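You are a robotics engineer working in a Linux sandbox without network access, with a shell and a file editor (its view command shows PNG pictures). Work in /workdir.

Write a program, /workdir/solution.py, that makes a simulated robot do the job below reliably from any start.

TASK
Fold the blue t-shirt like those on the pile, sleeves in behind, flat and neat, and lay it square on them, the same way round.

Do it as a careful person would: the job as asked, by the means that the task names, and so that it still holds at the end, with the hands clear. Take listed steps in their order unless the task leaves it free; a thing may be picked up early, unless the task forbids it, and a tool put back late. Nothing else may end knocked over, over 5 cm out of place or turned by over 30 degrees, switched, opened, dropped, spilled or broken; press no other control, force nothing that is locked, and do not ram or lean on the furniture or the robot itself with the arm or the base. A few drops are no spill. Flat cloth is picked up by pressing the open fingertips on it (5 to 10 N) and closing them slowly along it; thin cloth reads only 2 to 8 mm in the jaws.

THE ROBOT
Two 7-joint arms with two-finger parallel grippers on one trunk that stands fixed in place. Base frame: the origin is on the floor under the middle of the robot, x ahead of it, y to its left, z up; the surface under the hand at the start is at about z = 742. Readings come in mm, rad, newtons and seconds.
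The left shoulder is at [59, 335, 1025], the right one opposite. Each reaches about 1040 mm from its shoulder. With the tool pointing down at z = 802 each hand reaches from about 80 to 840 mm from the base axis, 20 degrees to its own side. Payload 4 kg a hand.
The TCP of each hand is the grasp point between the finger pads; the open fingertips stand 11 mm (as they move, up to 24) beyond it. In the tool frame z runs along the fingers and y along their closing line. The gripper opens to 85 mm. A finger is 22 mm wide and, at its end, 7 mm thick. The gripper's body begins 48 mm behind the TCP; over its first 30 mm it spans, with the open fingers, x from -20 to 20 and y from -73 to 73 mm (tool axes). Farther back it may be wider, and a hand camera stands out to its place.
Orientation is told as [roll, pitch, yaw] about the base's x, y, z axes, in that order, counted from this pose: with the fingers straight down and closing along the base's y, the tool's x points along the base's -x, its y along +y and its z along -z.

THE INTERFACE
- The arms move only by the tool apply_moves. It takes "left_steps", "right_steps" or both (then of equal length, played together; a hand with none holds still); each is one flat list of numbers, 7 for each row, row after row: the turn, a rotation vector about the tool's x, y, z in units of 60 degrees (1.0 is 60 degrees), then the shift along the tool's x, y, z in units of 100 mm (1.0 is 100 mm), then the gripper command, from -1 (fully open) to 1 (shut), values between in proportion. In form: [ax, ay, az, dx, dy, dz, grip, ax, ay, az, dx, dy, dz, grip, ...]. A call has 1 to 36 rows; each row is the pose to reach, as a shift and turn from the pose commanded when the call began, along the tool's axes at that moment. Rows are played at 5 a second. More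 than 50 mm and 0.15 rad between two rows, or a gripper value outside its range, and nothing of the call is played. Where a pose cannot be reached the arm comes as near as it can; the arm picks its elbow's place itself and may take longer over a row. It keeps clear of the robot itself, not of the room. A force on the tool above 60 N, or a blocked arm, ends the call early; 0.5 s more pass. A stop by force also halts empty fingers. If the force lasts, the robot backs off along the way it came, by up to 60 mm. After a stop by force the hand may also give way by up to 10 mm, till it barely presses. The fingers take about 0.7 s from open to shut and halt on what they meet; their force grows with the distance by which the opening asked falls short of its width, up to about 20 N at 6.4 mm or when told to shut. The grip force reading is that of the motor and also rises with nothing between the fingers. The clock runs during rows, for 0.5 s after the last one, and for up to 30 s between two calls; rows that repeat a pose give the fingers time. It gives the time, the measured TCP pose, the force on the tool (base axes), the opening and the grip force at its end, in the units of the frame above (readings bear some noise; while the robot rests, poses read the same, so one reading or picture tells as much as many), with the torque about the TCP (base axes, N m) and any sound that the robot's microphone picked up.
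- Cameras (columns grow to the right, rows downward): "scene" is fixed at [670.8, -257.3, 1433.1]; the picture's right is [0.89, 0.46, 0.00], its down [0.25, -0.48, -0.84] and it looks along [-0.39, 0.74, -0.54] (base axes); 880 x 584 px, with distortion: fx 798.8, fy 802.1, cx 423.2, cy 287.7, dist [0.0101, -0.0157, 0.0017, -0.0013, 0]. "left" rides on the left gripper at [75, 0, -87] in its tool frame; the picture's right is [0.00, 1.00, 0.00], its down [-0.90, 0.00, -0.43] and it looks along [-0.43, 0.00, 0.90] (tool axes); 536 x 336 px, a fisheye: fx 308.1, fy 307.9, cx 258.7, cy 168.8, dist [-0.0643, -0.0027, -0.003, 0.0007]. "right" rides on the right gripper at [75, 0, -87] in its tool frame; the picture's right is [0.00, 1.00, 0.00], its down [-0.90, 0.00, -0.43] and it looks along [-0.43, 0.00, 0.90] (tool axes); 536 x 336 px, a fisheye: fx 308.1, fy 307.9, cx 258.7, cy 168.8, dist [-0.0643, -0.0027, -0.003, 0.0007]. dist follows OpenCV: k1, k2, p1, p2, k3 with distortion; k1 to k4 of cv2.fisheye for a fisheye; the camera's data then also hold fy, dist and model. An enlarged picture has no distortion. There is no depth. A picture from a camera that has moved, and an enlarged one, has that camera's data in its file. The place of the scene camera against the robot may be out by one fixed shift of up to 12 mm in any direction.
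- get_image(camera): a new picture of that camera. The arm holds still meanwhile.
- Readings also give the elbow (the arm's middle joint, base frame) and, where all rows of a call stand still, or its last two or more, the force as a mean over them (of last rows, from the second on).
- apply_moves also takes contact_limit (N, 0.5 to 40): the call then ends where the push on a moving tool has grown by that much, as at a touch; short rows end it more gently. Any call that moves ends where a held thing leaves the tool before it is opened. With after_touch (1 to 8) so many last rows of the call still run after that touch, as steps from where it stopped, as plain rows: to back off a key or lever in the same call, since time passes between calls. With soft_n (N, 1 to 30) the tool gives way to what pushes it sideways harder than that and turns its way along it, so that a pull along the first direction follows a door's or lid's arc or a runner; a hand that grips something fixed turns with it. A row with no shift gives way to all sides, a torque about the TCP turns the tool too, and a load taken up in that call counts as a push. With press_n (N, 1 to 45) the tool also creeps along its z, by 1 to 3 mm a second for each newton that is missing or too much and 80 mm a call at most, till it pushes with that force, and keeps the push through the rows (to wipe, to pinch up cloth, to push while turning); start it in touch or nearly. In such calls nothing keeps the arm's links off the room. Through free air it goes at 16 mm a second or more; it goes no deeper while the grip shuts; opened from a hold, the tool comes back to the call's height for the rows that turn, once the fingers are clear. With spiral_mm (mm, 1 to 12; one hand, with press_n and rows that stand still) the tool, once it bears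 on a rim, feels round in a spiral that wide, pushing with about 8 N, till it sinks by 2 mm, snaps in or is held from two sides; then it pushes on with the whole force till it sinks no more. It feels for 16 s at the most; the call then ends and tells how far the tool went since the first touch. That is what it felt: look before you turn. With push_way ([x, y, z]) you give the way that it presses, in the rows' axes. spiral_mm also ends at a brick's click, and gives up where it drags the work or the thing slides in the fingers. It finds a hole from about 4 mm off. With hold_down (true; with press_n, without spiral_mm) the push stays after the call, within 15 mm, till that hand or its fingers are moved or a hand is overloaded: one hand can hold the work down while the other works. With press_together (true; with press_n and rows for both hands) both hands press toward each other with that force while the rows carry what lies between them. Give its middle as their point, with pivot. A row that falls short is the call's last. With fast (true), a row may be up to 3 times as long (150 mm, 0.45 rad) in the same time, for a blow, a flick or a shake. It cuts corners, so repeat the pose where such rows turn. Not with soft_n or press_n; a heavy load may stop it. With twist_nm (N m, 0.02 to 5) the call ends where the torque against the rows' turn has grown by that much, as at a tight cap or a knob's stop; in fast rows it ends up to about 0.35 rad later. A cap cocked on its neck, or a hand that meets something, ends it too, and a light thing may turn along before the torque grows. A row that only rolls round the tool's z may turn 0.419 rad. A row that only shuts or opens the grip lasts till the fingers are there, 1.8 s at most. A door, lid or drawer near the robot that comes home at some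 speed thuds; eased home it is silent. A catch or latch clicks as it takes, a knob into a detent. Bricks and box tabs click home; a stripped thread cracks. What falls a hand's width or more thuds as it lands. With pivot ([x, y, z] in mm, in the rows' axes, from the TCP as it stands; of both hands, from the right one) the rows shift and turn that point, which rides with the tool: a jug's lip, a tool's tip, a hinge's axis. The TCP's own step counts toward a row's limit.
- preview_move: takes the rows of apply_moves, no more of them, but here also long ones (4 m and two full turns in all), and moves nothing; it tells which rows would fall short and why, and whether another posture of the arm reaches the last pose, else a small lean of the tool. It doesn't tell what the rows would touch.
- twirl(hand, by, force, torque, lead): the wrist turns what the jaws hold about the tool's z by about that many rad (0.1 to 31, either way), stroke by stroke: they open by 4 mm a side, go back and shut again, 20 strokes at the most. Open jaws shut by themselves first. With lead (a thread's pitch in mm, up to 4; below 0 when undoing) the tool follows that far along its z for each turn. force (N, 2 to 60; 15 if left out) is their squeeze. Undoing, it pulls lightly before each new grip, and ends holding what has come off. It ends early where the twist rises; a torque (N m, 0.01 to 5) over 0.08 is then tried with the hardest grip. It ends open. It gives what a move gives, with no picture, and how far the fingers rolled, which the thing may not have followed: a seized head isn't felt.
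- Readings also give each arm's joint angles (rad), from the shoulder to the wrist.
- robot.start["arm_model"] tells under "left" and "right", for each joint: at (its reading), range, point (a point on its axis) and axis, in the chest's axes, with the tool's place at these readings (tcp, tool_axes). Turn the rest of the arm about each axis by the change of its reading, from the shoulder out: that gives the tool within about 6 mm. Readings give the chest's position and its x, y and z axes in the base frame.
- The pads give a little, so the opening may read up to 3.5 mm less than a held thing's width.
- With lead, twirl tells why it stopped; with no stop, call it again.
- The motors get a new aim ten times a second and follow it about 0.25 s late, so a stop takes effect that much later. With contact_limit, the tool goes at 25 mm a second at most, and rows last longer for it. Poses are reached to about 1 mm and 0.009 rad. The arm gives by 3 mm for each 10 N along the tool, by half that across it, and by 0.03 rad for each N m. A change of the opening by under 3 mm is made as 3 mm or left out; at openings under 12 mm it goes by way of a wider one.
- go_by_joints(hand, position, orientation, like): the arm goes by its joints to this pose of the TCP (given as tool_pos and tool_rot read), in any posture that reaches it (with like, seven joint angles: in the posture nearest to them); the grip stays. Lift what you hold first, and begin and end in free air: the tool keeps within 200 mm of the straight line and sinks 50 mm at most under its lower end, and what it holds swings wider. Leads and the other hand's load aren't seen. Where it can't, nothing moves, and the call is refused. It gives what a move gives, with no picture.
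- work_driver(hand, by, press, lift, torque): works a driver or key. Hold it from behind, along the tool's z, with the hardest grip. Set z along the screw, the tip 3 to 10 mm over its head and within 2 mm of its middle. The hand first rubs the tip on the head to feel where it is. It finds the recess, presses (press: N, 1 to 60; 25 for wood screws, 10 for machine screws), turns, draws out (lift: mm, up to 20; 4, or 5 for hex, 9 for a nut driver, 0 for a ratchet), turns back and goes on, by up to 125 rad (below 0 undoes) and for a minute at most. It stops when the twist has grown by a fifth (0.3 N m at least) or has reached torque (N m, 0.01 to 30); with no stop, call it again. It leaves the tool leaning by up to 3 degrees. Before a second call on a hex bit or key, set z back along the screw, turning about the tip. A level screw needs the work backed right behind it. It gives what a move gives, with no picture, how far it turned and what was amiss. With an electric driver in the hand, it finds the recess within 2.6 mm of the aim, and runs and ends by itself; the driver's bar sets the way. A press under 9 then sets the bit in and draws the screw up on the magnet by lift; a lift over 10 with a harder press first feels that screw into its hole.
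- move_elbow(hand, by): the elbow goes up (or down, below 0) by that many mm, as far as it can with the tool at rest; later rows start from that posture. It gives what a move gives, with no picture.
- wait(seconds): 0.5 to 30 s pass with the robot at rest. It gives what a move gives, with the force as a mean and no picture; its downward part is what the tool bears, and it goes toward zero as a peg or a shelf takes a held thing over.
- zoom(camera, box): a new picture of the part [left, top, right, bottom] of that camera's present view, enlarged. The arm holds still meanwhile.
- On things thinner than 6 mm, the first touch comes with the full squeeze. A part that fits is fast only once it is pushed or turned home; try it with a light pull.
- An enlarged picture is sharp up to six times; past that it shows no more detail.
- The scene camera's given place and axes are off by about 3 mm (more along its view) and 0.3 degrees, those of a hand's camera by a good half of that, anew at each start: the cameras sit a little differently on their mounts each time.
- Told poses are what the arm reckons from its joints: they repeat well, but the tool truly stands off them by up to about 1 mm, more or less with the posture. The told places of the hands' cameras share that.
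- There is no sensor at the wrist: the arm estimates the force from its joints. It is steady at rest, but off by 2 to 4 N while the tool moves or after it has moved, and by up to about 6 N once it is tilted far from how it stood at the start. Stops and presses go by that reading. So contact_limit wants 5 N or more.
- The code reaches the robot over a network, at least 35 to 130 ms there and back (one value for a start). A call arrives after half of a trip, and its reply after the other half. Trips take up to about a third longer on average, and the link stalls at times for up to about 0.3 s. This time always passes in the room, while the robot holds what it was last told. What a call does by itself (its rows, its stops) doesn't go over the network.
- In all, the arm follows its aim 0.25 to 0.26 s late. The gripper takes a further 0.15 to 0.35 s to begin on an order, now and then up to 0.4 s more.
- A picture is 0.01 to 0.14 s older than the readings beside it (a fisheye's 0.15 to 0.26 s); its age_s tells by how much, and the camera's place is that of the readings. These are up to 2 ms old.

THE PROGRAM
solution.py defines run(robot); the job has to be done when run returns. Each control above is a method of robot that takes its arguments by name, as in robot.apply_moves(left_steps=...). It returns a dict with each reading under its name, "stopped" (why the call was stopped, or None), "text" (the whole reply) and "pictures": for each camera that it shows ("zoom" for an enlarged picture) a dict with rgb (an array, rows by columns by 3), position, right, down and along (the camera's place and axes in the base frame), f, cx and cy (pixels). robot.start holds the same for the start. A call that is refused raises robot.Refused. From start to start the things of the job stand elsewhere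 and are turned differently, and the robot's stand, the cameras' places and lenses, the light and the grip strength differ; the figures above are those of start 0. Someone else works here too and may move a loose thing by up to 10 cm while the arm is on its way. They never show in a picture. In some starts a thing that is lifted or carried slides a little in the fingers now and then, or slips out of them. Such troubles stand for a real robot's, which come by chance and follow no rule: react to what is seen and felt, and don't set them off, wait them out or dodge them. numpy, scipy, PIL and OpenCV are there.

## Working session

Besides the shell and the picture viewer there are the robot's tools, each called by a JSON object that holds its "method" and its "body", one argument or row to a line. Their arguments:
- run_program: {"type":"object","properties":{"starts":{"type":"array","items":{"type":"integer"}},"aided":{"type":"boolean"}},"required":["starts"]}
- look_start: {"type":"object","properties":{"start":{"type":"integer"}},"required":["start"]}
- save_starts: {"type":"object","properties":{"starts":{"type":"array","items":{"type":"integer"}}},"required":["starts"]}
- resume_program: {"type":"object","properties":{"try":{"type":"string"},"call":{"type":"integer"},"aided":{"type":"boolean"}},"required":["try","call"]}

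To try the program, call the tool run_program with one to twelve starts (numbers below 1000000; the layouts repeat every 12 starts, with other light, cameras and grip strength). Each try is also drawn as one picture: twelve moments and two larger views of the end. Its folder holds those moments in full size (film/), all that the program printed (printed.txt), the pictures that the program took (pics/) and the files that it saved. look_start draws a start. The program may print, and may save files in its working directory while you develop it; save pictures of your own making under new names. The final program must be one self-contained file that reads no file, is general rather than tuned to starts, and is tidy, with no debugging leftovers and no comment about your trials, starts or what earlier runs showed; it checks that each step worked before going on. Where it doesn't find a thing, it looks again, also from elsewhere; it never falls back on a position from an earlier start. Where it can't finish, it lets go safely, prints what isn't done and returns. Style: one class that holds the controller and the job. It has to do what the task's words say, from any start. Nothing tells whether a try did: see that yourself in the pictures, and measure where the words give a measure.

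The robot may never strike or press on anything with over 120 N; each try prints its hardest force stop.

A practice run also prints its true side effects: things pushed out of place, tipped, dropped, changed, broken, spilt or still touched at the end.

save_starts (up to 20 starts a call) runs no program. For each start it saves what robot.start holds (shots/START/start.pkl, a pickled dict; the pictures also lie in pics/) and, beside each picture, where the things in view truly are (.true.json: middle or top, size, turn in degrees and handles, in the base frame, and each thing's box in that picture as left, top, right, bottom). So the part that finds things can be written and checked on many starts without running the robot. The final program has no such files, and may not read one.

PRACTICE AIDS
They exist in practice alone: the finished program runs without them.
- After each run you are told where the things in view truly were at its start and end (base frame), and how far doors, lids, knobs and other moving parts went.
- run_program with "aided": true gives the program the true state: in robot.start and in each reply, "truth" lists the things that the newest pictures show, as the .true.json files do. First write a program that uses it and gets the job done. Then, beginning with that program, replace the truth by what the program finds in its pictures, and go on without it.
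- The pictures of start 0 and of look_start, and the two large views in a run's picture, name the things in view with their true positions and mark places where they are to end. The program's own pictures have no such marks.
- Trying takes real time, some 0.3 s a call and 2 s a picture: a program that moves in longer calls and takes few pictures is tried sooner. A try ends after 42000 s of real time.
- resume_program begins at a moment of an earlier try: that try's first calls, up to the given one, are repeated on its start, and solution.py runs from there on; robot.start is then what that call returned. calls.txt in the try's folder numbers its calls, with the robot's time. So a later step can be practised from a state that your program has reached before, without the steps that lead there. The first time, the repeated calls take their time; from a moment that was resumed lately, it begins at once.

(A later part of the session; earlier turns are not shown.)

```bash
cd /workdir; for s in 132 135 136 138 139 141; do echo "== $s"; cat runs/015_start$s/printed.txt | cut -c1-200; grep -E "MEASURE|inspect|TROUBLE|halved|> (halve|spread|shake|fold|push|take_off|recover)|triangle|hem " runs/015_start$s/log.txt | cut -c1-230; done
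```

```text
== 132
[119 t=45.5] hem [656, 501] -169.1 [43, -228] 24.5
[119 t=45.5] > push_pile [270, 180, 15]
[189 t=66.7] hem [662, 469] -171.9 [32, -227] 24.4
[189 t=66.7] triangle 187.5 210.2 261.8 185.4
[189 t=66.7] > shake_out mask
[3931 t=194.9] halved 27.0 -425.5 -244.5 -9.5 204.9 [-157.0, 151.7]
[3931 t=194.9] hem [701, 573] -163.6 [72, -223] 14.6
[3931 t=194.9] triangle 492.5 750.4 723.1 533.3
[3931 t=194.9] > shake_out mask
[5477 t=248.1] hem [670, 441] 165.9 [-64, -219] 13.7
[5477 t=248.1] triangle 466.2 747.6 715.1 513.1
[5477 t=248.1] > spread mask [[718, 655], [258, 108]]
[6065 t=278.6] hem [751, 497] -179.2 [-4, -232] 2.0
[6065 t=278.6] > halve mask [751, 497] -179.2 [-4, -232]
[6996 t=309.9] halved 1.1 -160.7 0.8 -0.0 197.1 [-159.3, 163.6]
[7006 t=312.9] > fold_onto_pile [[[560, 120], 160.4], [[325, 204], 160.4]] 355.3
[8244 t=354.1] inspect 802.0 [-11, 3] [7, 4] [[-13, -4], 2.2]
[8248 t=354.1] MEASURE final corners=[[161,-135,4],[140,145,1],[-178,134,13],[-186,-89,22]] own_corners=[[101,68,6],[110,-10,2],[40,72,1],[32,-65,14]] neck=[[165,9,2]] centre=[[-19,1,13]] top 41.0
[8248 t=354.1] > push_pile [90, 170, -9]
== 135
[119 t=43.6] hem [572, 622] -164.6 [60, -219] 24.2
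[119 t=43.6] > push_pile [270, 260, 27]
[221 t=73.3] hem [572, 621] -164.7 [60, -219] 24.2
[221 t=73.3] triangle 161.2 202.6 241.1 166.2
[221 t=73.3] > shake_out mask
[3493 t=188.2] hem [607, 600] -148.8 [111, -197] 12.9
[3493 t=188.2] triangle 388.8 696.6 541.5 507.1
[3493 t=188.2] > shake_out mask
[5045 t=238.4] hem [698, 450] 167.0 [-58, -224] 14.8
[5045 t=238.4] triangle 472.5 700.1 675.4 522.6
[5045 t=238.4] > shake_out mask
[6429 t=287.9] halved 21.1 -288.8 -282.7 -15.0 195.3 [-136.7, 140.1]
[6429 t=287.9] hem [702, 565] -165.7 [65, -224] 14.1
[6429 t=287.9] triangle 483.8 697.5 702.0 518.6
[6429 t=287.9] > shake_out mask
[8081 t=333.3] hem [702, 437] 165.9 [-61, -228] 14.3
[8081 t=333.3] triangle 471.2 732.5 686.2 526.6
[8081 t=333.3] > spread mask [[745, 638], [275, 138]]
[8889 t=363.2] hem [785, 491] -180.0 [-7, -235] 1.3
[8889 t=363.2] > halve mask [785, 491] -180.0 [-7, -235]
[9495 t=392.5] halved 1.2 -157.7 0.2 0.3 198.4 [-158.0, 165.0]
[9505 t=395.3] > fold_onto_pile [[[572, 149], 148.6], [[355, 282], 148.6]] 354.0
[10757 t=439.6] inspect 799.0 [1, -5] [20, 7] [[-8, 0], 1.5]
[10761 t=439.6] MEASURE final corners=[[167,-137,10],[151,146,6],[-173,128,12],[-170,-101,23]] own_corners=[[146,45,2],[139,-23,2],[54,69,1],[44,-67,12]] neck=[[174,6,2]] centre=[[-6,-1,11]] top 41.0
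[10761 t=439.6] > push_pile [90, 260, -21]
== 136
Not done: the shirt is not folded.
[109 t=40.5] hem [560, -49] -144.9 [132, -188] 24.5
[109 t=40.5] triangle 210.0 196.6 240.0 223.7
[109 t=40.5] > shake_out mask
[2304 t=114.5] hem [510, 345] -133.2 [163, -168] 14.3
[2304 t=114.5] triangle 318.8 755.0 550.7 442.1
[2304 t=114.5] > shake_out mask
[4995 t=189.9] hem [541, 8] 138.5 [-141, -177] 13.3
[4995 t=189.9] triangle 308.8 747.8 537.4 438.6
[4995 t=189.9] > shake_out mask
[7242 t=260.1] hem [510, 339] -130.5 [163, -165] 12.4
[7242 t=260.1] triangle 312.5 788.1 554.1 457.9
[7242 t=260.1] > shake_out mask
[9342 t=331.6] hem [526, 366] -125.7 [182, -144] 12.3
[9342 t=331.6] triangle 358.8 743.2 593.7 454.9
[9342 t=331.6] > spread mask [[675, 235], [332, -250]]
[9972 t=360.7] hem [737, 160] 172.0 [-51, -216] 11.0
[9972 t=360.7] triangle 458.8 622.5 701.5 464.8
[9972 t=360.7] > shake_out mask
[11182 t=412.7] hem [598, -68] 153.6 [-105, -202] 16.1
[11182 t=412.7] triangle 351.2 757.5 608.3 438.0
[11182 t=412.7] > spread mask [[688, 222], [338, -275]]
[11758 t=445.6] hem [767, 61] -159.1 [85, -208] 17.3
[11758 t=445.6] triangle 536.2 620.1 753.1 549.1
[11758 t=445.6] > shake_out mask
== 138
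[110 t=43.1] hem [646, 208] -150.3 [114, -199] 24.0
[110 t=43.1] triangle 206.2 194.7 251.6 202.6
[110 t=43.1] > shake_out mask
[2122 t=129.3] hem [779, 328] -163.9 [67, -225] 14.2
[2122 t=129.3] triangle 462.5 770.3 723.2 504.2
[2122 t=129.3] > spread mask [[352, 638], [825, 90]]
[2948 t=166.6] hem [842, 223] 175.4 [-12, -234] 1.6
[2948 t=166.6] > halve mask [842, 223] 175.4 [-12, -234]
[3736 t=198.9] halved 2.0 -155.6 3.4 -0.6 202.6 [-156.0, 170.1]
[3745 t=201.2] > push_pile [180, 60, 6]
[3806 t=218.1] halved 1.8 -155.9 3.1 -0.8 202.6 [-156.0, 170.0]
[3815 t=220.7] > fold_onto_pile [[[656, 35], 160.4], [[415, 121], 160.4]] 352.0
[5100 t=260.0] inspect 805.0 [2, -8] [13, 10] [[-12, 3], 3.5]
[5103 t=260.0] MEASURE final corners=[[163,-141,15],[153,138,24],[-164,142,22],[-144,-146,18]] own_corners=[[135,23,2],[137,-47,2],[47,45,1],[42,-18,22]] neck=[[178,3,6]] centre=[[-5,-2,12]] top 40.0
[5103 t=260.0] > push_pile [0, 60, -3]
== 139
[110 t=40.4] hem [464, -51] 169.4 [-40, -225] 23.7
[110 t=40.4] triangle 203.8 193.8 242.7 208.5
[110 t=40.4] > shake_out mask
[2314 t=118.2] halved 19.2 -279.0 -331.9 -21.0 197.8 [-137.8, 138.0]
[2315 t=118.2] hem [678, 86] -172.1 [38, -226] 14.1
[2315 t=118.2] triangle 435.0 777.5 713.5 485.3
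[2315 t=118.2] > shake_out mask
[3732 t=171.7] hem [531, 230] -123.7 [181, -141] 12.2
[3732 t=171.7] triangle 395.0 752.5 572.9 519.3
[3732 t=171.7] > shake_out mask
[5362 t=222.2] hem [589, 226] -150.2 [108, -198] 15.0
[5362 t=222.2] triangle 418.8 730.7 594.3 517.3
[5362 t=222.2] > shake_out mask
[7174 t=278.6] hem [660, 10] 170.7 [-46, -223] 13.6
[7174 t=278.6] triangle 456.2 768.2 685.0 531.1
[7174 t=278.6] > spread mask [[698, 198], [258, -328]]
[7984 t=307.8] hem [784, 59] -179.9 [0, -235] 2.5
[7984 t=307.8] > halve mask [784, 59] -179.9 [0, -235]
[8627 t=337.4] halved 1.2 -156.6 0.6 -0.1 198.0 [-156.1, 171.7]
[8646 t=341.8] > push_pile [90, 250, -12]
[8723 t=361.0] halved 1.0 -158.0 -0.1 -0.4 198.0 [-157.4, 170.7]
[8736 t=364.4] > fold_onto_pile [[[535, -56], 150.0], [[315, 71], 150.0]] 353.4
[9860 t=404.9] inspect 802.0 [-7, -14] [7, 6] [[-12, 4], 0.8]
[9863 t=404.9] MEASURE final corners=[[148,-133,3],[153,140,15],[-173,131,13],[-145,-128,21]] own_corners=[[138,60,2],[107,-13,2],[54,27,1],[33,-55,20]] neck=[[169,-4,2]] centre=[[-12,-3,13]] top 48.0
[9863 t=404.9] > push_pile [270, 250, 6]
== 141
[131 t=46.7] hem [687, -364] -173.2 [27, -228] 24.2
[131 t=46.7] triangle 187.5 210.1 263.5 187.0
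[131 t=46.7] > shake_out mask
[2381 t=128.6] halved 18.7 -325.7 362.4 19.0 200.5 [-268.6, 197.3]
[2381 t=128.6] hem [733, -185] 163.6 [-68, -224] 14.9
[2381 t=128.6] triangle 461.2 790.0 693.9 533.8
[2381 t=128.6] > shake_out mask
[3919 t=186.0] hem [725, -62] -169.8 [54, -226] 14.0
[3919 t=186.0] triangle 463.8 783.2 707.1 534.4
[3919 t=186.0] > spread mask [[315, 260], [762, -288]]
[5086 t=222.9] hem [830, -92] -180.0 [4, -236] 2.8
[5086 t=222.9] > halve mask [830, -92] -180.0 [4, -236]
[6103 t=251.3] halved 1.8 -167.8 -2.9 -2.0 201.6 [-165.6, 163.4]
[6119 t=255.9] > push_pile [90, 370, 12]
[6209 t=278.3] halved 1.7 -168.7 -1.9 -1.7 200.9 [-164.8, 163.9]
[6220 t=282.2] > fold_onto_pile [[[593, -82], 130.3], [[438, 100], 130.3]] 360.8
[7832 t=326.1] inspect 799.0 [-1, -25] [18, 8] [[-3, 0], 5.4]
[7835 t=326.1] MEASURE final corners=[[169,-141,12],[153,143,14],[-179,132,12],[-149,-160,13]] own_corners=[[86,54,10],[120,-43,2],[55,42,2],[47,-57,9]] neck=[[173,7,2]] centre=[[-11,-6,11]] top 39.0
[7835 t=326.1] > push_pile [270, 360, -9]
```

```bash
cd /workdir; python3 - <<'E'
import cv2,glob,numpy as np
ims=[]
for s in (132,135,138,139,141):
    im=cv2.imread(f'runs/015_start{s}/film.png'); ims.append(cv2.resize(im[600:1000],None,fx=.8,fy=.8))
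cv2.imwrite('v/a.png',np.vstack(ims))
ims=[]
for s in (132,135,138,139,141):
    f=sorted(glob.glob(f'runs/015_start{s}/top_*.png'))[-1]; im=cv2.imread(f); ims.append(im)
ims.append(im*0)
cv2.imwrite('v/b.png',cv2.resize(np.vstack([np.hstack([i[60:,90:310] for i in ims[:3]]),np.hstack([i[60:,90:310] for i in ims[3:]])]),None,fx=2,fy=2))
E
```

```text
(no output)
```

View /workdir/v/a.png

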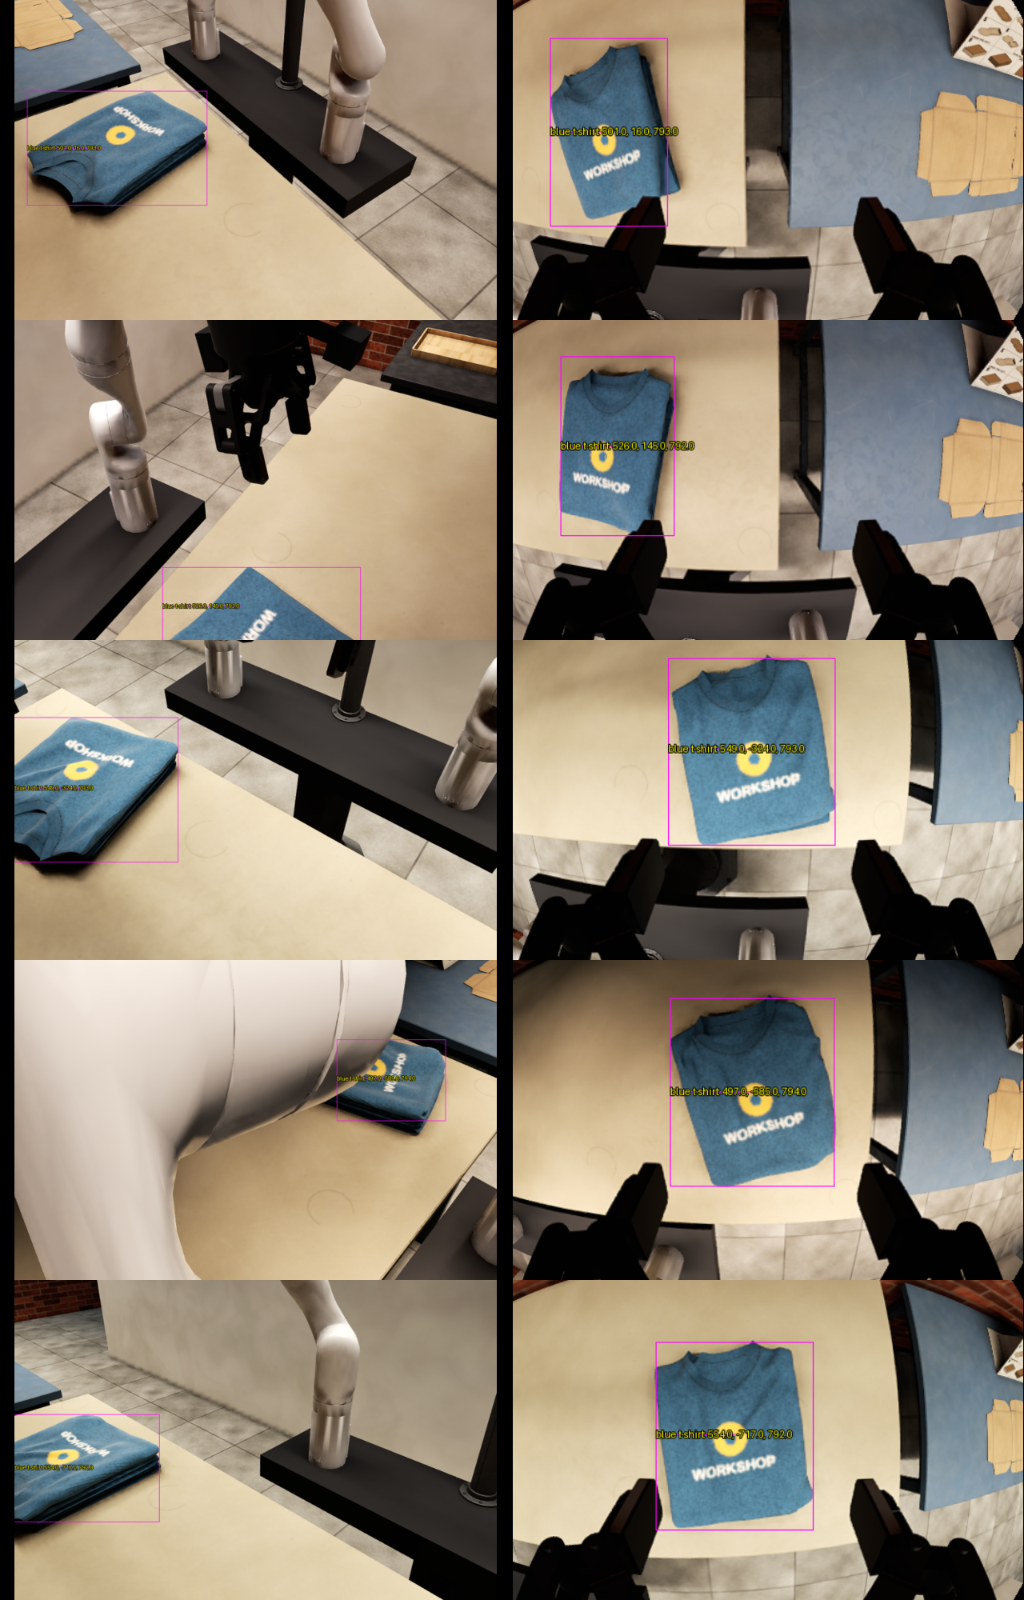

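View /workdir/v/b.png

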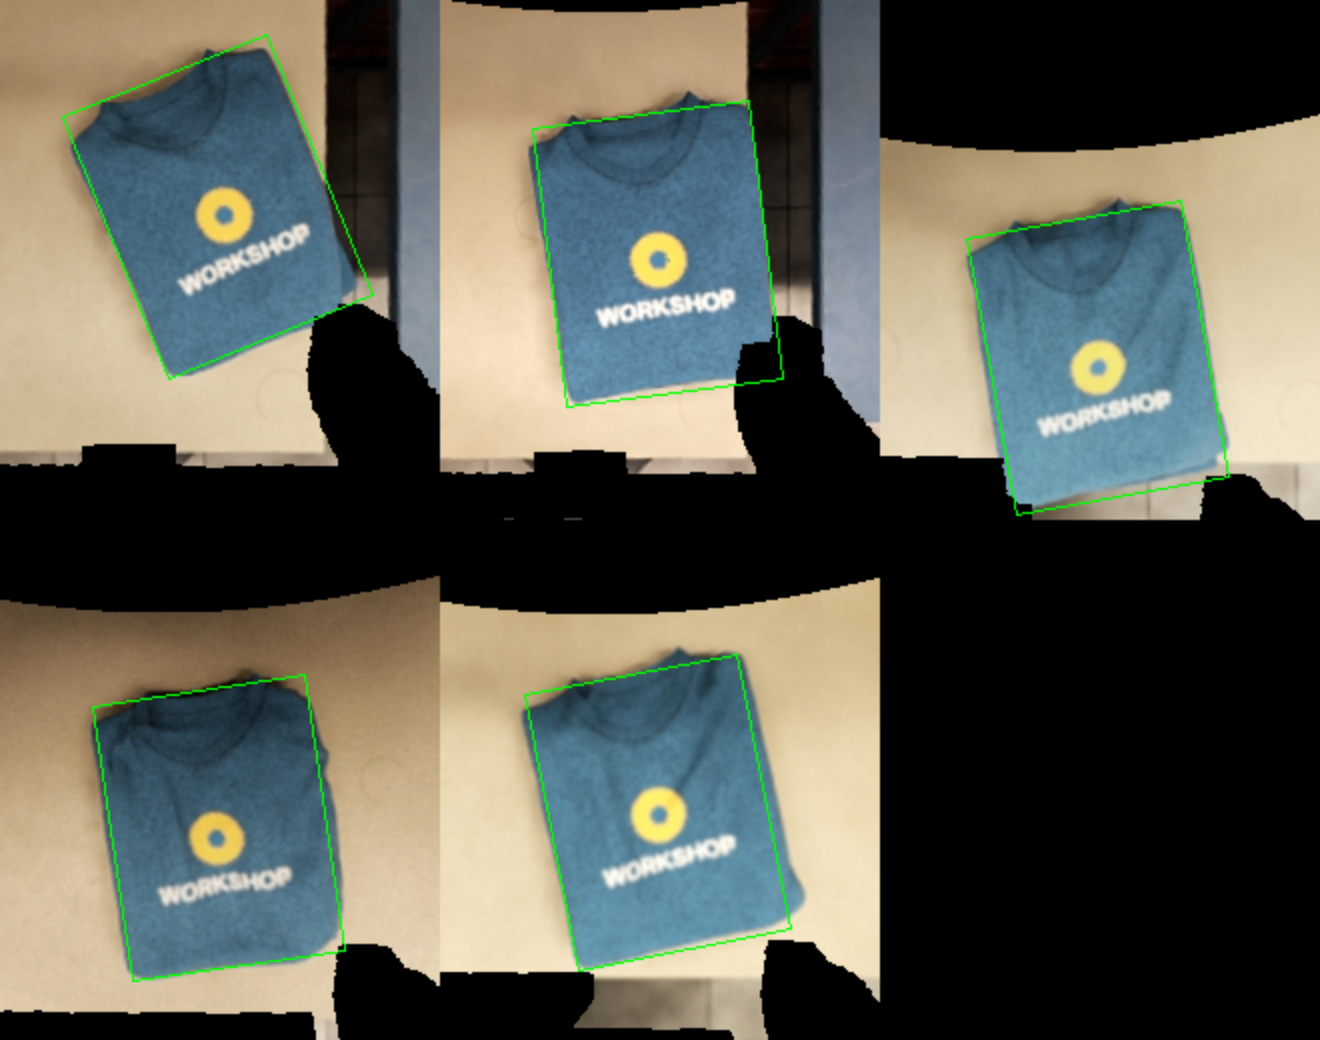

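```bash
cd /workdir; for r in 015_start132 015_start135 015_start138 015_start139 015_start141 014_start121; do echo "== $r"; awk '/> fold_onto_pile/{f=1} /inspect|MEASURE/{f=0} f' runs/$r/log.txt | sed 's/ q\[[^]]*\]//g; s/^\[[0-9]* //' | cut -c1-170 | grep -v truth | head -16; done
```

```text
== 015_start132
t=312.9] > fold_onto_pile [[[560, 120], 160.4], [[325, 204], 160.4]] 355.3
t=312.9] > pinch {'r': [560, 120, 744, 160, -11, 4], 'l': [325, 204, 742, -20, 0, 0]} 54 force=11
t=318.0]   mv l[325,204,784,-20,0,0,54] F-0,-1,-0 w53.2 e[-1,2,1] r[560,120,786,160,-11,4,54] F-0,1,1 w54.1 e[2,1,1]  
t=319.8]   mv l[325,204,754,-20,0,0,54] F0,0,2 w53.2 e[-2,2,0] r[560,120,756,160,-11,4,54] F-0,0,-0 w54.1 e[1,1,1]  
t=320.8]   mv l[325,204,740,-20,0,0,54] F-0,0,15 w54.4 e[-1,2,6] r[560,120,742,160,-11,4,54] F-3,2,7 w54.4 e[2,1,6]  
t=321.6]   mv r[560,120,741,160,-11,4,54] F-3,3,10 w54.4 e[2,1,7]  
t=325.1]   mv l[325,204,750,-20,0,0,0] F2,-1,2 w6.8 e[-1,2,1] r[560,120,751,160,-11,4,0] F-3,2,0 w5.3 e[1,1,1]  
t=326.4]   mv l[325,204,812,-20,0,0,0] F0,-0,-0 w6.5 e[-1,2,1] r[560,120,812,160,-11,4,0] F-3,1,-1 w5.3 e[1,1,1]  
t=331.9]   mv l[608,23,1255,-158,24,-13,0] F-2,1,-0 w6.5 e[-1,1,0] r[370,-74,1255,22,7,6,0] F-0,1,0 w4.4 e[1,1,1]  
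t=339.1]   mv l[617,0,791,-158,0,0,0] F0,-1,3 w6.5 e[-1,0,3] r[379,-97,791,22,0,0,0] F-1,1,3 w4.4 e[1,2,2]  
t=341.9]   mv l[608,23,931,-158,0,0,26] F0,0,0 w26.4 e[-1,1,0] r[370,-74,931,22,0,0,26] F-2,2,2 w26.4 e[0,1,2]  
t=341.9] > press_flat
t=346.3]   mv r[471,-296,850,22,0,0,36] F-2,1,2 w36.4 e[-1,1,0]  
t=347.3]   mv r[471,-296,935,22,0,0,36] F-2,0,-2 w36.4 e[-1,1,1]  
t=350.5]   mv l[528,175,1260,0,14,0,85] F1,-0,-0 w84.8 e[0,0,-1] r[538,-214,1260,0,16,0,85] F-2,1,2 w84.8 e[0,-1,1]  
t=353.0]   mv l[528,276,1260,0,14,0,85] F-1,0,-1 w84.8 e[0,1,0] r[538,-74,1260,0,16,0,85] F-2,0,1 w84.8 e[1,-1,1]  
== 015_start135
t=395.3] > fold_onto_pile [[[572, 149], 148.6], [[355, 282], 148.6]] 354.0
t=395.3] > pinch {'r': [572, 149, 743, 149, -3, 2], 'l': [355, 282, 742, -27, 0, 0]} 54 force=11
t=399.4]   mv l[355,282,784,-27,0,0,54] F-1,0,1 w53.7 e[1,0,0] r[572,149,785,149,-3,2,54] F0,3,-1 w54.0 e[1,0,1]  
t=402.0]   mv l[355,282,754,-27,0,0,54] F0,-1,2 w53.7 e[0,1,0] r[572,149,755,149,-3,2,54] F0,2,1 w54.0 e[1,1,1]  
t=402.9]   mv l[355,282,740,-27,0,0,54] F-1,-0,15 w54.9 e[1,1,6] r[572,149,741,149,-3,2,54] F-1,0,6 w54.3 e[2,1,6]  
t=403.7]   mv r[572,149,739,149,-3,2,54] F-1,0,7 w54.3 e[2,1,8]  
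t=404.4]   mv r[572,149,738,149,-3,2,54] F-2,0,9 w54.9 e[2,1,9]  
t=411.4]   mv l[355,282,750,-27,0,0,0] F0,-2,2 w7.2 e[1,1,0] r[572,149,748,149,-3,2,0] F0,2,-1 w6.9 e[1,1,2]  
t=412.7]   mv l[355,282,812,-27,0,0,0] F1,0,-0 w7.2 e[0,1,0] r[572,149,812,149,-3,2,0] F0,1,-1 w6.9 e[1,1,1]  
t=418.3]   mv l[601,32,1259,-169,24,-13,0] F-2,-0,-1 w6.3 e[0,0,0] r[341,0,1259,7,7,8,0] F3,3,-3 w5.7 e[1,1,0]  
t=425.5]   mv l[604,8,795,-169,0,0,0] F0,-4,2 w6.9 e[-1,-1,1] r[344,-25,795,7,0,0,0] F2,-1,2 w6.3 e[2,2,2]  
t=427.6]   mv l[601,32,935,-169,0,0,26] F0,-0,2 w25.5 e[0,0,1] r[341,0,935,7,0,0,26] F-1,1,-2 w26.4 e[0,1,1]  
t=427.6] > press_flat
t=432.0]   mv r[382,-238,854,7,0,0,36] F-0,2,0 w36.3 e[1,1,1]  
t=433.1]   mv r[382,-238,939,7,0,0,36] F1,2,-2 w36.3 e[0,1,1]  
t=436.5]   mv l[530,175,1260,0,14,0,85] F-1,-1,2 w85.2 e[0,1,0] r[518,-188,1260,0,12,0,85] F2,2,-2 w85.2 e[1,0,1]  
== 015_start138
t=220.7] > fold_onto_pile [[[656, 35], 160.4], [[415, 121], 160.4]] 352.0
t=220.7] > pinch {'r': [656, 35, 742, 160, 0, 0], 'l': [415, 121, 744, -20, 11, -4]} 54 force=11
t=224.8]   mv l[415,121,786,-20,11,-4,54] F1,-1,-0 w53.2 e[1,0,-1] r[656,35,784,160,0,0,54] F-0,-0,-1 w53.2 e[1,1,1]  
t=226.6]   mv l[415,121,756,-20,11,-4,54] F-1,0,1 w53.2 e[1,1,-1] r[656,35,754,160,0,0,54] F0,2,1 w53.2 e[1,1,1]  
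t=227.7]   mv l[415,121,742,-20,11,-4,54] F-2,2,14 w54.4 e[2,0,5] r[656,35,740,160,0,0,54] F0,-2,9 w53.6 e[2,2,6]  
t=230.3]   mv l[415,121,752,-20,11,-4,0] F1,-0,1 w6.4 e[1,0,-1] r[656,35,750,160,0,0,0] F2,0,0 w6.8 e[1,1,1]  
t=231.6]   mv l[415,121,812,-20,11,-4,0] F0,1,-0 w6.4 e[1,0,-1] r[656,35,812,160,0,0,0] F2,1,1 w6.4 e[1,1,1]  
t=237.5]   mv l[563,-187,1263,-170,28,-29,0] F-0,0,-0 w6.0 e[-1,0,-1] r[304,-233,1263,10,9,4,0] F4,1,-1 w6.0 e[0,1,0]  
t=244.7]   mv l[568,-211,801,-170,5,-5,0] F-1,-1,2 w5.2 e[1,0,1] r[308,-258,801,10,-2,-1,0] F2,-2,2 w6.0 e[0,1,0]  
t=247.0]   mv l[563,-187,941,-170,5,-5,26] F1,-0,0 w26.4 e[0,0,0] r[304,-233,941,10,-2,-1,26] F1,1,-1 w26.0 e[0,1,0]  
t=247.0] > press_flat
t=251.6]   mv r[356,-468,860,10,-2,-1,36] F1,3,0 w36.0 e[-1,1,-1]  
t=252.4]   mv r[356,-468,945,10,-2,-1,36] F2,-0,0 w36.0 e[0,1,0]  
t=256.1]   mv l[566,175,1260,0,20,0,85] F1,0,2 w85.2 e[1,0,0] r[506,-412,1260,0,11,0,85] F1,0,-0 w85.2 e[-1,0,-1]  
t=258.9]   mv l[566,175,1260,0,20,0,85] F1,0,1 w85.2 e[0,0,-1] r[506,-272,1260,0,11,0,85] F2,-0,1 w85.2 e[0,-1,0]  
== 015_start139
t=364.4] > fold_onto_pile [[[535, -56], 150.0], [[315, 71], 150.0]] 353.4
t=364.4] > pinch {'r': [535, -56, 744, 150, -10, 6], 'l': [315, 71, 744, -30, 7, -4]} 54 force=11
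t=368.6]   mv l[315,71,786,-30,7,-4,54] F-1,0,-1 w54.4 e[0,0,1] r[535,-56,786,150,-10,6,54] F0,0,-2 w54.0 e[-2,1,1]  
t=370.3]   mv l[315,71,756,-30,7,-4,54] F0,-1,0 w54.4 e[0,0,1] r[535,-56,756,150,-10,6,54] F0,0,1 w54.0 e[-3,1,2]  
t=371.3]   mv l[315,71,742,-30,7,-4,54] F-0,-0,9 w54.8 e[1,-1,5] r[535,-56,742,150,-10,6,54] F-1,-2,6 w54.4 e[-2,2,5]  
t=372.1]   mv r[535,-56,741,150,-10,6,54] F-1,-3,9 w54.8 e[-2,2,7]  
t=376.0]   mv l[315,71,752,-30,7,-4,0] F0,-3,-2 w6.4 e[0,0,1] r[535,-56,751,150,-10,6,0] F-0,2,-0 w4.4 e[-2,1,2]  
t=377.1]   mv l[315,71,812,-30,7,-4,0] F1,-2,-3 w6.4 e[-1,1,1] r[535,-56,812,150,-10,6,0] F-1,-0,-1 w4.4 e[-2,1,2]  
t=382.7]   mv l[534,-176,1249,-172,24,-26,0] F-2,-2,-3 w6.0 e[0,0,1] r[276,-214,1249,8,7,4,0] F2,1,-1 w3.6 e[1,-1,2]  
t=389.9]   mv l[537,-201,801,-172,1,-1,0] F-2,-3,1 w6.0 e[0,0,2] r[280,-239,801,8,-6,-2,0] F3,-1,0 w3.6 e[-3,0,2]  
t=392.0]   mv l[534,-176,941,-172,1,-1,26] F1,-1,-1 w26.0 e[0,1,0] r[276,-214,941,8,-6,-2,26] F1,-0,-1 w25.6 e[-2,0,2]  
t=392.0] > press_flat
t=396.6]   mv r[322,-447,860,8,-6,-2,36] F0,-0,-1 w35.6 e[-2,0,1]  
t=397.6]   mv r[322,-447,945,8,-6,-2,36] F1,-0,-1 w35.6 e[-1,0,1]  
t=401.8]   mv l[532,175,1260,0,15,0,85] F-2,-2,-2 w85.2 e[1,0,0] r[494,-397,1260,0,9,0,85] F-1,-2,1 w84.8 e[1,-1,-1]  
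t=403.9]   mv l[532,175,1260,0,15,0,85] F-1,-1,-1 w85.2 e[0,1,0] r[494,-257,1260,0,9,0,85] F1,-0,-1 w84.8 e[0,0,0]  
== 015_start141
t=282.2] > fold_onto_pile [[[593, -82], 130.3], [[438, 100], 130.3]] 360.8
t=282.2] > pinch {'r': [593, -82, 744, 130, -8, 9], 'l': [438, 100, 744, -50, 8, -9]} 54 force=11
t=286.3]   mv l[438,100,786,-50,8,-9,54] F1,1,0 w54.0 e[-2,-2,0] r[593,-82,786,130,-8,9,54] F0,1,-0 w54.0 e[-1,-1,0]  
t=288.1]   mv l[438,100,756,-50,8,-9,54] F2,-0,-1 w54.0 e[-3,-1,1] r[593,-82,756,130,-8,9,54] F0,0,-1 w54.0 e[-1,-2,-1]  
t=289.1]   mv l[438,100,742,-50,8,-9,54] F1,2,10 w54.4 e[-2,-1,5] r[593,-82,742,130,-8,9,54] F-2,-0,7 w54.4 e[0,-1,6]  
t=289.9]   mv r[593,-82,741,130,-8,9,54] F-2,-0,9 w54.4 e[0,-1,7]  
t=296.1]   mv l[438,100,752,-50,8,-9,0] F3,-0,-2 w6.8 e[-2,-1,1] r[593,-82,751,130,-8,9,0] F-0,1,-1 w6.8 e[0,-1,0]  
t=298.1]   mv l[438,100,812,-50,8,-9,0] F3,1,-2 w6.4 e[-2,-1,0] r[593,-82,812,130,-8,9,0] F-1,0,-1 w6.8 e[0,-1,-1]  
t=303.5]   mv l[574,-194,1265,-169,29,-30,0] F-1,0,-0 w6.0 e[-2,-1,0] r[332,-241,1265,11,10,3,0] F2,-0,-1 w6.0 e[0,0,-1]  
t=310.7]   mv l[579,-219,801,-169,6,-7,0] F2,1,2 w5.2 e[-3,-2,2] r[337,-266,801,11,0,0,0] F2,-0,-1 w6.0 e[-1,-1,-1]  
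t=313.2]   mv l[574,-194,941,-169,6,-7,26] F2,0,-0 w26.0 e[-2,-1,2] r[332,-241,941,11,0,0,26] F-1,0,-1 w26.0 e[-1,-1,0]  
t=313.2] > press_flat
t=317.7]   mv r[392,-474,860,11,0,0,36] F-0,1,0 w36.0 e[-1,-1,0]  
t=318.6]   mv r[392,-474,945,11,0,0,36] F-0,0,-0 w36.0 e[-1,-1,1]  
t=322.0]   mv l[548,175,1260,0,17,0,85] F1,-2,-2 w85.2 e[-1,0,1] r[518,-416,1260,0,13,0,85] F-1,1,-1 w85.2 e[0,0,0]  
t=325.0]   mv l[548,175,1260,0,17,0,85] F2,0,-1 w85.2 e[0,-1,0] r[518,-276,1260,0,13,0,85] F-0,0,-0 w85.2 e[1,-2,0]  
== 014_start121
t=292.3] > fold_onto_pile [[[483, -92], 131.0], [[321, 95], 131.0]] 355.1
t=292.3] > pinch {'r': [483, -92, 744, 131, -8, 9], 'l': [321, 95, 744, -49, 5, -6]} 54 force=11
t=296.2]   mv l[321,95,786,-49,5,-6,54] F-1,0,0 w54.4 e[-2,2,-2] r[483,-92,786,131,-8,9,54] F0,-1,1 w53.6 e[-1,1,-1]  
t=298.0]   mv l[321,95,756,-49,5,-6,54] F0,0,1 w54.4 e[-2,3,-2] r[483,-92,756,131,-8,9,54] F1,0,2 w54.0 e[0,1,0]  
t=299.6]   mv l[321,95,742,-49,5,-6,54] F-3,2,18 w53.6 e[-2,1,5] r[483,-92,742,131,-8,9,54] F-0,-0,10 w54.4 e[0,1,6]  
t=300.4]   mv l[321,95,744,-49,5,-6,54] F-2,1,15 w53.3 e[-2,2,3]  
t=306.6]   mv l[321,95,754,-49,5,-6,0] F-1,1,-0 w7.0 e[-1,2,-2] r[483,-92,752,131,-8,9,0] F2,1,-0 w5.9 e[-1,1,0]  
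t=307.8]   mv l[321,95,812,-49,5,-6,0] F-0,0,-1 w7.0 e[-1,2,-1] r[483,-92,812,131,-8,9,0] F-1,-1,-2 w5.9 e[0,1,0]  
t=313.2]   mv l[526,-171,1252,-173,23,-25,0] F-3,-0,-1 w7.0 e[-1,0,-4] r[274,-202,1252,7,7,4,0] F3,0,0 w5.2 e[0,0,0]  
t=320.3]   mv l[528,-193,801,-173,0,0,0] F0,-1,1 w7.0 e[-2,2,-2] r[276,-224,801,7,-4,-2,0] F1,-1,2 w5.2 e[-1,1,-1]  
```

```bash
cd /workdir; cat dev/tt.py; N=8 python3 dev/tt.py 015_start136; grep -vE "  mv" runs/015_start136/log.txt | sed 's/^\[[0-9]* //' | cut -c1-200 | sed "s/'corners.*'top_z'/top/" | sed -n 8,110p
```

```text
"""tt.py RUN... : the top_NN.png of remote runs, one row each -> v/s.png"""
import sys,glob,cv2,numpy as np,os
n=int(os.environ.get('N',8)); W=1600//n; H=W*320//400; rows=[]
for d in sys.argv[1:]:
    fs=sorted(glob.glob(f'/workdir/runs/{d}/top_*.png') or glob.glob(f'/workdir/runs/{d}/*/top_*.png'))[int(os.environ.get('LO',1)):][:int(os.environ.get('M',99))]
    ims=[cv2.resize(cv2.imread(f),(W,H),interpolation=cv2.INTER_AREA) for f in fs]
    for im,f in zip(ims,fs): cv2.putText(im,d.split('start')[1]+':'+f[-6:-4],(2,H-4),0,.45,(0,0,0))
    while ims and len(ims)%n: ims.append(ims[0]*0)
    rows+=[np.hstack(ims[i:i+n]) for i in range(0,len(ims),n)]
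cv2.imwrite('/workdir/v/s.png',np.vstack(rows))
t=40.5] see 1 area 37 ring False None
t=40.5] hem [560, -49] -144.9 [132, -188] 24.5
t=40.5] triangle 210.0 196.6 240.0 223.7
t=40.5] > shake_out mask
t=40.5] > pinch {'l': [494, -214, 742, -97, 0, 0]} over=170
t=50.0] > trail left
t=58.4]   truth {top: 896, 'own_corners': [[502, 110, 744], [621, 278, 768], [521, 592, 807], [708, 135, 743]], 'ne
t=58.4] see 2 area 99 ring True None
t=60.5] > pinch {'l': [512, 128, 742, -107, 0, 0]}
t=70.2] > trail left
t=79.5]   truth {top: 896, 'own_corners': [[565, 560, 876], [702, 328, 744], [508, -68, 745], [628, 117, 770]], 'ne
t=79.5] see 3 area 100 ring False None
t=79.5] > pinch {'r': [506, -49, 742, 58, 0, 0]}
t=91.4] > lay_out 500
t=100.1] > lay_down [885, 114] [335, 114] 500 732.3
t=112.4]   truth {top: 785, 'own_corners': [[299, 472, 762], [633, 214, 752], [321, -251, 755], [540, 29, 747]], 
t=114.5] see 4 area 123 ring False None
t=114.5] hem [510, 345] -133.2 [163, -168] 14.3
t=114.5] triangle 318.8 755.0 550.7 442.1
t=114.5] > shake_out mask
t=114.5] > pinch {'l': [329, -231, 742, -134, 0, 0]} over=170
t=125.8] > trail left
t=133.9]   truth {top: 900, 'own_corners': [[480, -73, 746], [526, 121, 771], [560, 576, 889], [618, 86, 743]], 'ne
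t=133.9] see 5 area 98 ring False None
t=135.5] > pinch {'l': [487, -60, 742, -107, 0, 0]}
t=148.5] > trail left
t=157.4]   truth {top: 897, 'own_corners': [[566, 568, 887], [646, 312, 743], [456, -62, 743], [645, 129, 752]], 'n
t=157.4] see 6 area 113 ring True None
t=157.4] > pinch {'r': [488, -49, 742, 80, 0, 0]}
t=166.7] > lay_out 500
t=175.5] > lay_down [885, 114] [335, 114] 500 734.0
t=187.8]   truth {top: 780, 'own_corners': [[294, 473, 777], [622, 222, 756], [312, -224, 743], [609, 93, 745]], 
t=189.9] see 7 area 137 ring False None
t=189.9] hem [541, 8] 138.5 [-141, -177] 13.3
t=189.9] triangle 308.8 747.8 537.4 438.6
t=189.9] > shake_out mask
t=189.9] > pinch {'l': [337, -213, 742, -116, 0, 0]} over=170
t=199.8] > trail left
t=208.7]   truth {top: 895, 'own_corners': [[542, -22, 749], [653, 268, 743], [561, 565, 865], [656, 237, 777]], 'nec
t=208.7] see 8 area 77 ring False None
t=211.5] > pinch {'l': [549, 1, 742, -97, 0, 0]}
t=221.7] > trail left
t=230.4]   truth {top: 895, 'own_corners': [[569, 566, 887], [547, 409, 743], [635, -80, 752], [546, 225, 743]], 'n
t=230.4] see 9 area 95 ring False None
t=230.4] > pinch {'r': [626, -64, 742, 85, 0, 0]}
t=238.2] > lay_out 500
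t=245.8] > lay_down [885, 114] [335, 114] 500 725.4
t=257.9]   truth {top: 775, 'own_corners': [[283, 530, 760], [618, 222, 745], [320, -246, 760], [598, 82, 746]], 
t=260.1] see 10 area 127 ring False None
t=260.1] hem [510, 339] -130.5 [163, -165] 12.4
t=260.1] triangle 312.5 788.1 554.1 457.9
t=260.1] > shake_out mask
t=260.1] > pinch {'l': [334, -223, 742, -112, 0, 0]} over=170
t=271.3] > trail left
t=280.1]   truth {top: 905, 'own_corners': [[616, -60, 744], [484, 216, 750], [560, 563, 887], [647, 89, 744]], 'nec
t=280.1] see 11 area 118 ring False None
t=282.9] > pinch {'l': [615, -45, 742, -72, 0, 0]}
t=292.2] > trail left
t=300.6]   truth {top: 887, 'own_corners': [[575, 579, 867], [625, 356, 745], [528, -72, 743], [468, 142, 756]], 'n
t=300.6] see 12 area 101 ring False None
t=300.6] > pinch {'r': [610, -64, 742, 90, 0, 0]}
t=309.6] > lay_out 500
t=316.9] > lay_down [885, 114] [335, 114] 500 714.3
t=328.7]   truth {top: 778, 'own_corners': [[327, 456, 768], [668, 244, 744], [470, -246, 744], [599, 86, 743]], 
t=331.6] see 13 area 169 ring False None
t=331.6] hem [526, 366] -125.7 [182, -144] 12.3
t=331.6] triangle 358.8 743.2 593.7 454.9
t=331.6] > spread mask [[675, 235], [332, -250]]
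t=331.6] > pinch {'l': [659, 235, 742, -1, 0, 0], 'r': [338, -235, 742, 70, 0, 0]}
t=342.3] > lay_out 560
t=347.5] > lay_down [945, 114] [335, 114] 560 607.4
t=358.3]   truth {top: 789, 'own_corners': [[756, 381, 744], [332, 415, 754], [427, -125, 753], [748, -172, 743]]
t=360.7] see 14 area 264 ring True None
t=360.7] hem [737, 160] 172.0 [-51, -216] 11.0
t=360.7] triangle 458.8 622.5 701.5 464.8
t=360.7] > shake_out mask
t=360.7] > pinch {'l': [329, 412, 743, -55, -2, 3]} over=170
t=368.9] > trail left
t=378.8]   truth {top: 892, 'own_corners': [[581, 234, 774], [574, 589, 889], [465, 222, 750], [647, -24, 743]], 'n
t=378.8] see 15 area 141 ring True [[544, 112], -120.2]
t=378.8] > pinch {'r': [623, -74, 742, 96, 0, 0]}
t=391.1] > lay_out 500
t=400.1] > lay_down [885, 114] [335, 114] 500 756.0
t=410.6]   truth {top: 772, 'own_corners': [[670, 241, 744], [329, 479, 755], [681, 113, 743], [497, -255, 745]],
t=412.7] see 16 area 188 ring False None
t=412.7] hem [598, -68] 153.6 [-105, -202] 16.1
t=412.7] triangle 351.2 757.5 608.3 438.0
t=412.7] > spread mask [[688, 222], [338, -275]]
t=412.7] > pinch {'l': [672, 221, 742, 6, 0, 0], 'r': [347, -262, 742, 55, 0, 0]}
t=426.6] > lay_out 560
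t=432.6] > lay_down [945, 114] [335, 114] 560 618.1
t=442.5]   truth {top: 767, 'own_corners': [[335, 408, 745], [745, 399, 744], [833, -145, 744], [442, -118, 754]]
t=445.6] see 17 area 293 ring False None
t=445.6] hem [767, 61] -159.1 [85, -208] 17.3
t=445.6] triangle 536.2 620.1 753.1 549.1
t=445.6] > shake_out mask
t=445.6] > pinch {'l': [325, 401, 743, -39, -3, 3]} over=170
t=453.9] > trail left
t=463.8]   truth {top: 890, 'own_corners': [[574, 587, 882], [644, 243, 744], [579, -51, 743], [508, 111, 750]], 'n
t=463.8] see 18 area 114 ring False None
t=463.8] > pinch {'r': [659, -79, 742, -58, 0, 0]}
t=476.4] > lay_out 500
t=486.0] > lay_down [885, 114] [335, 114] 500 780.3
```

```bash
cd /workdir; N=6 LO=0 python3 dev/tt.py 015_start136
```

```text
(no output)
```

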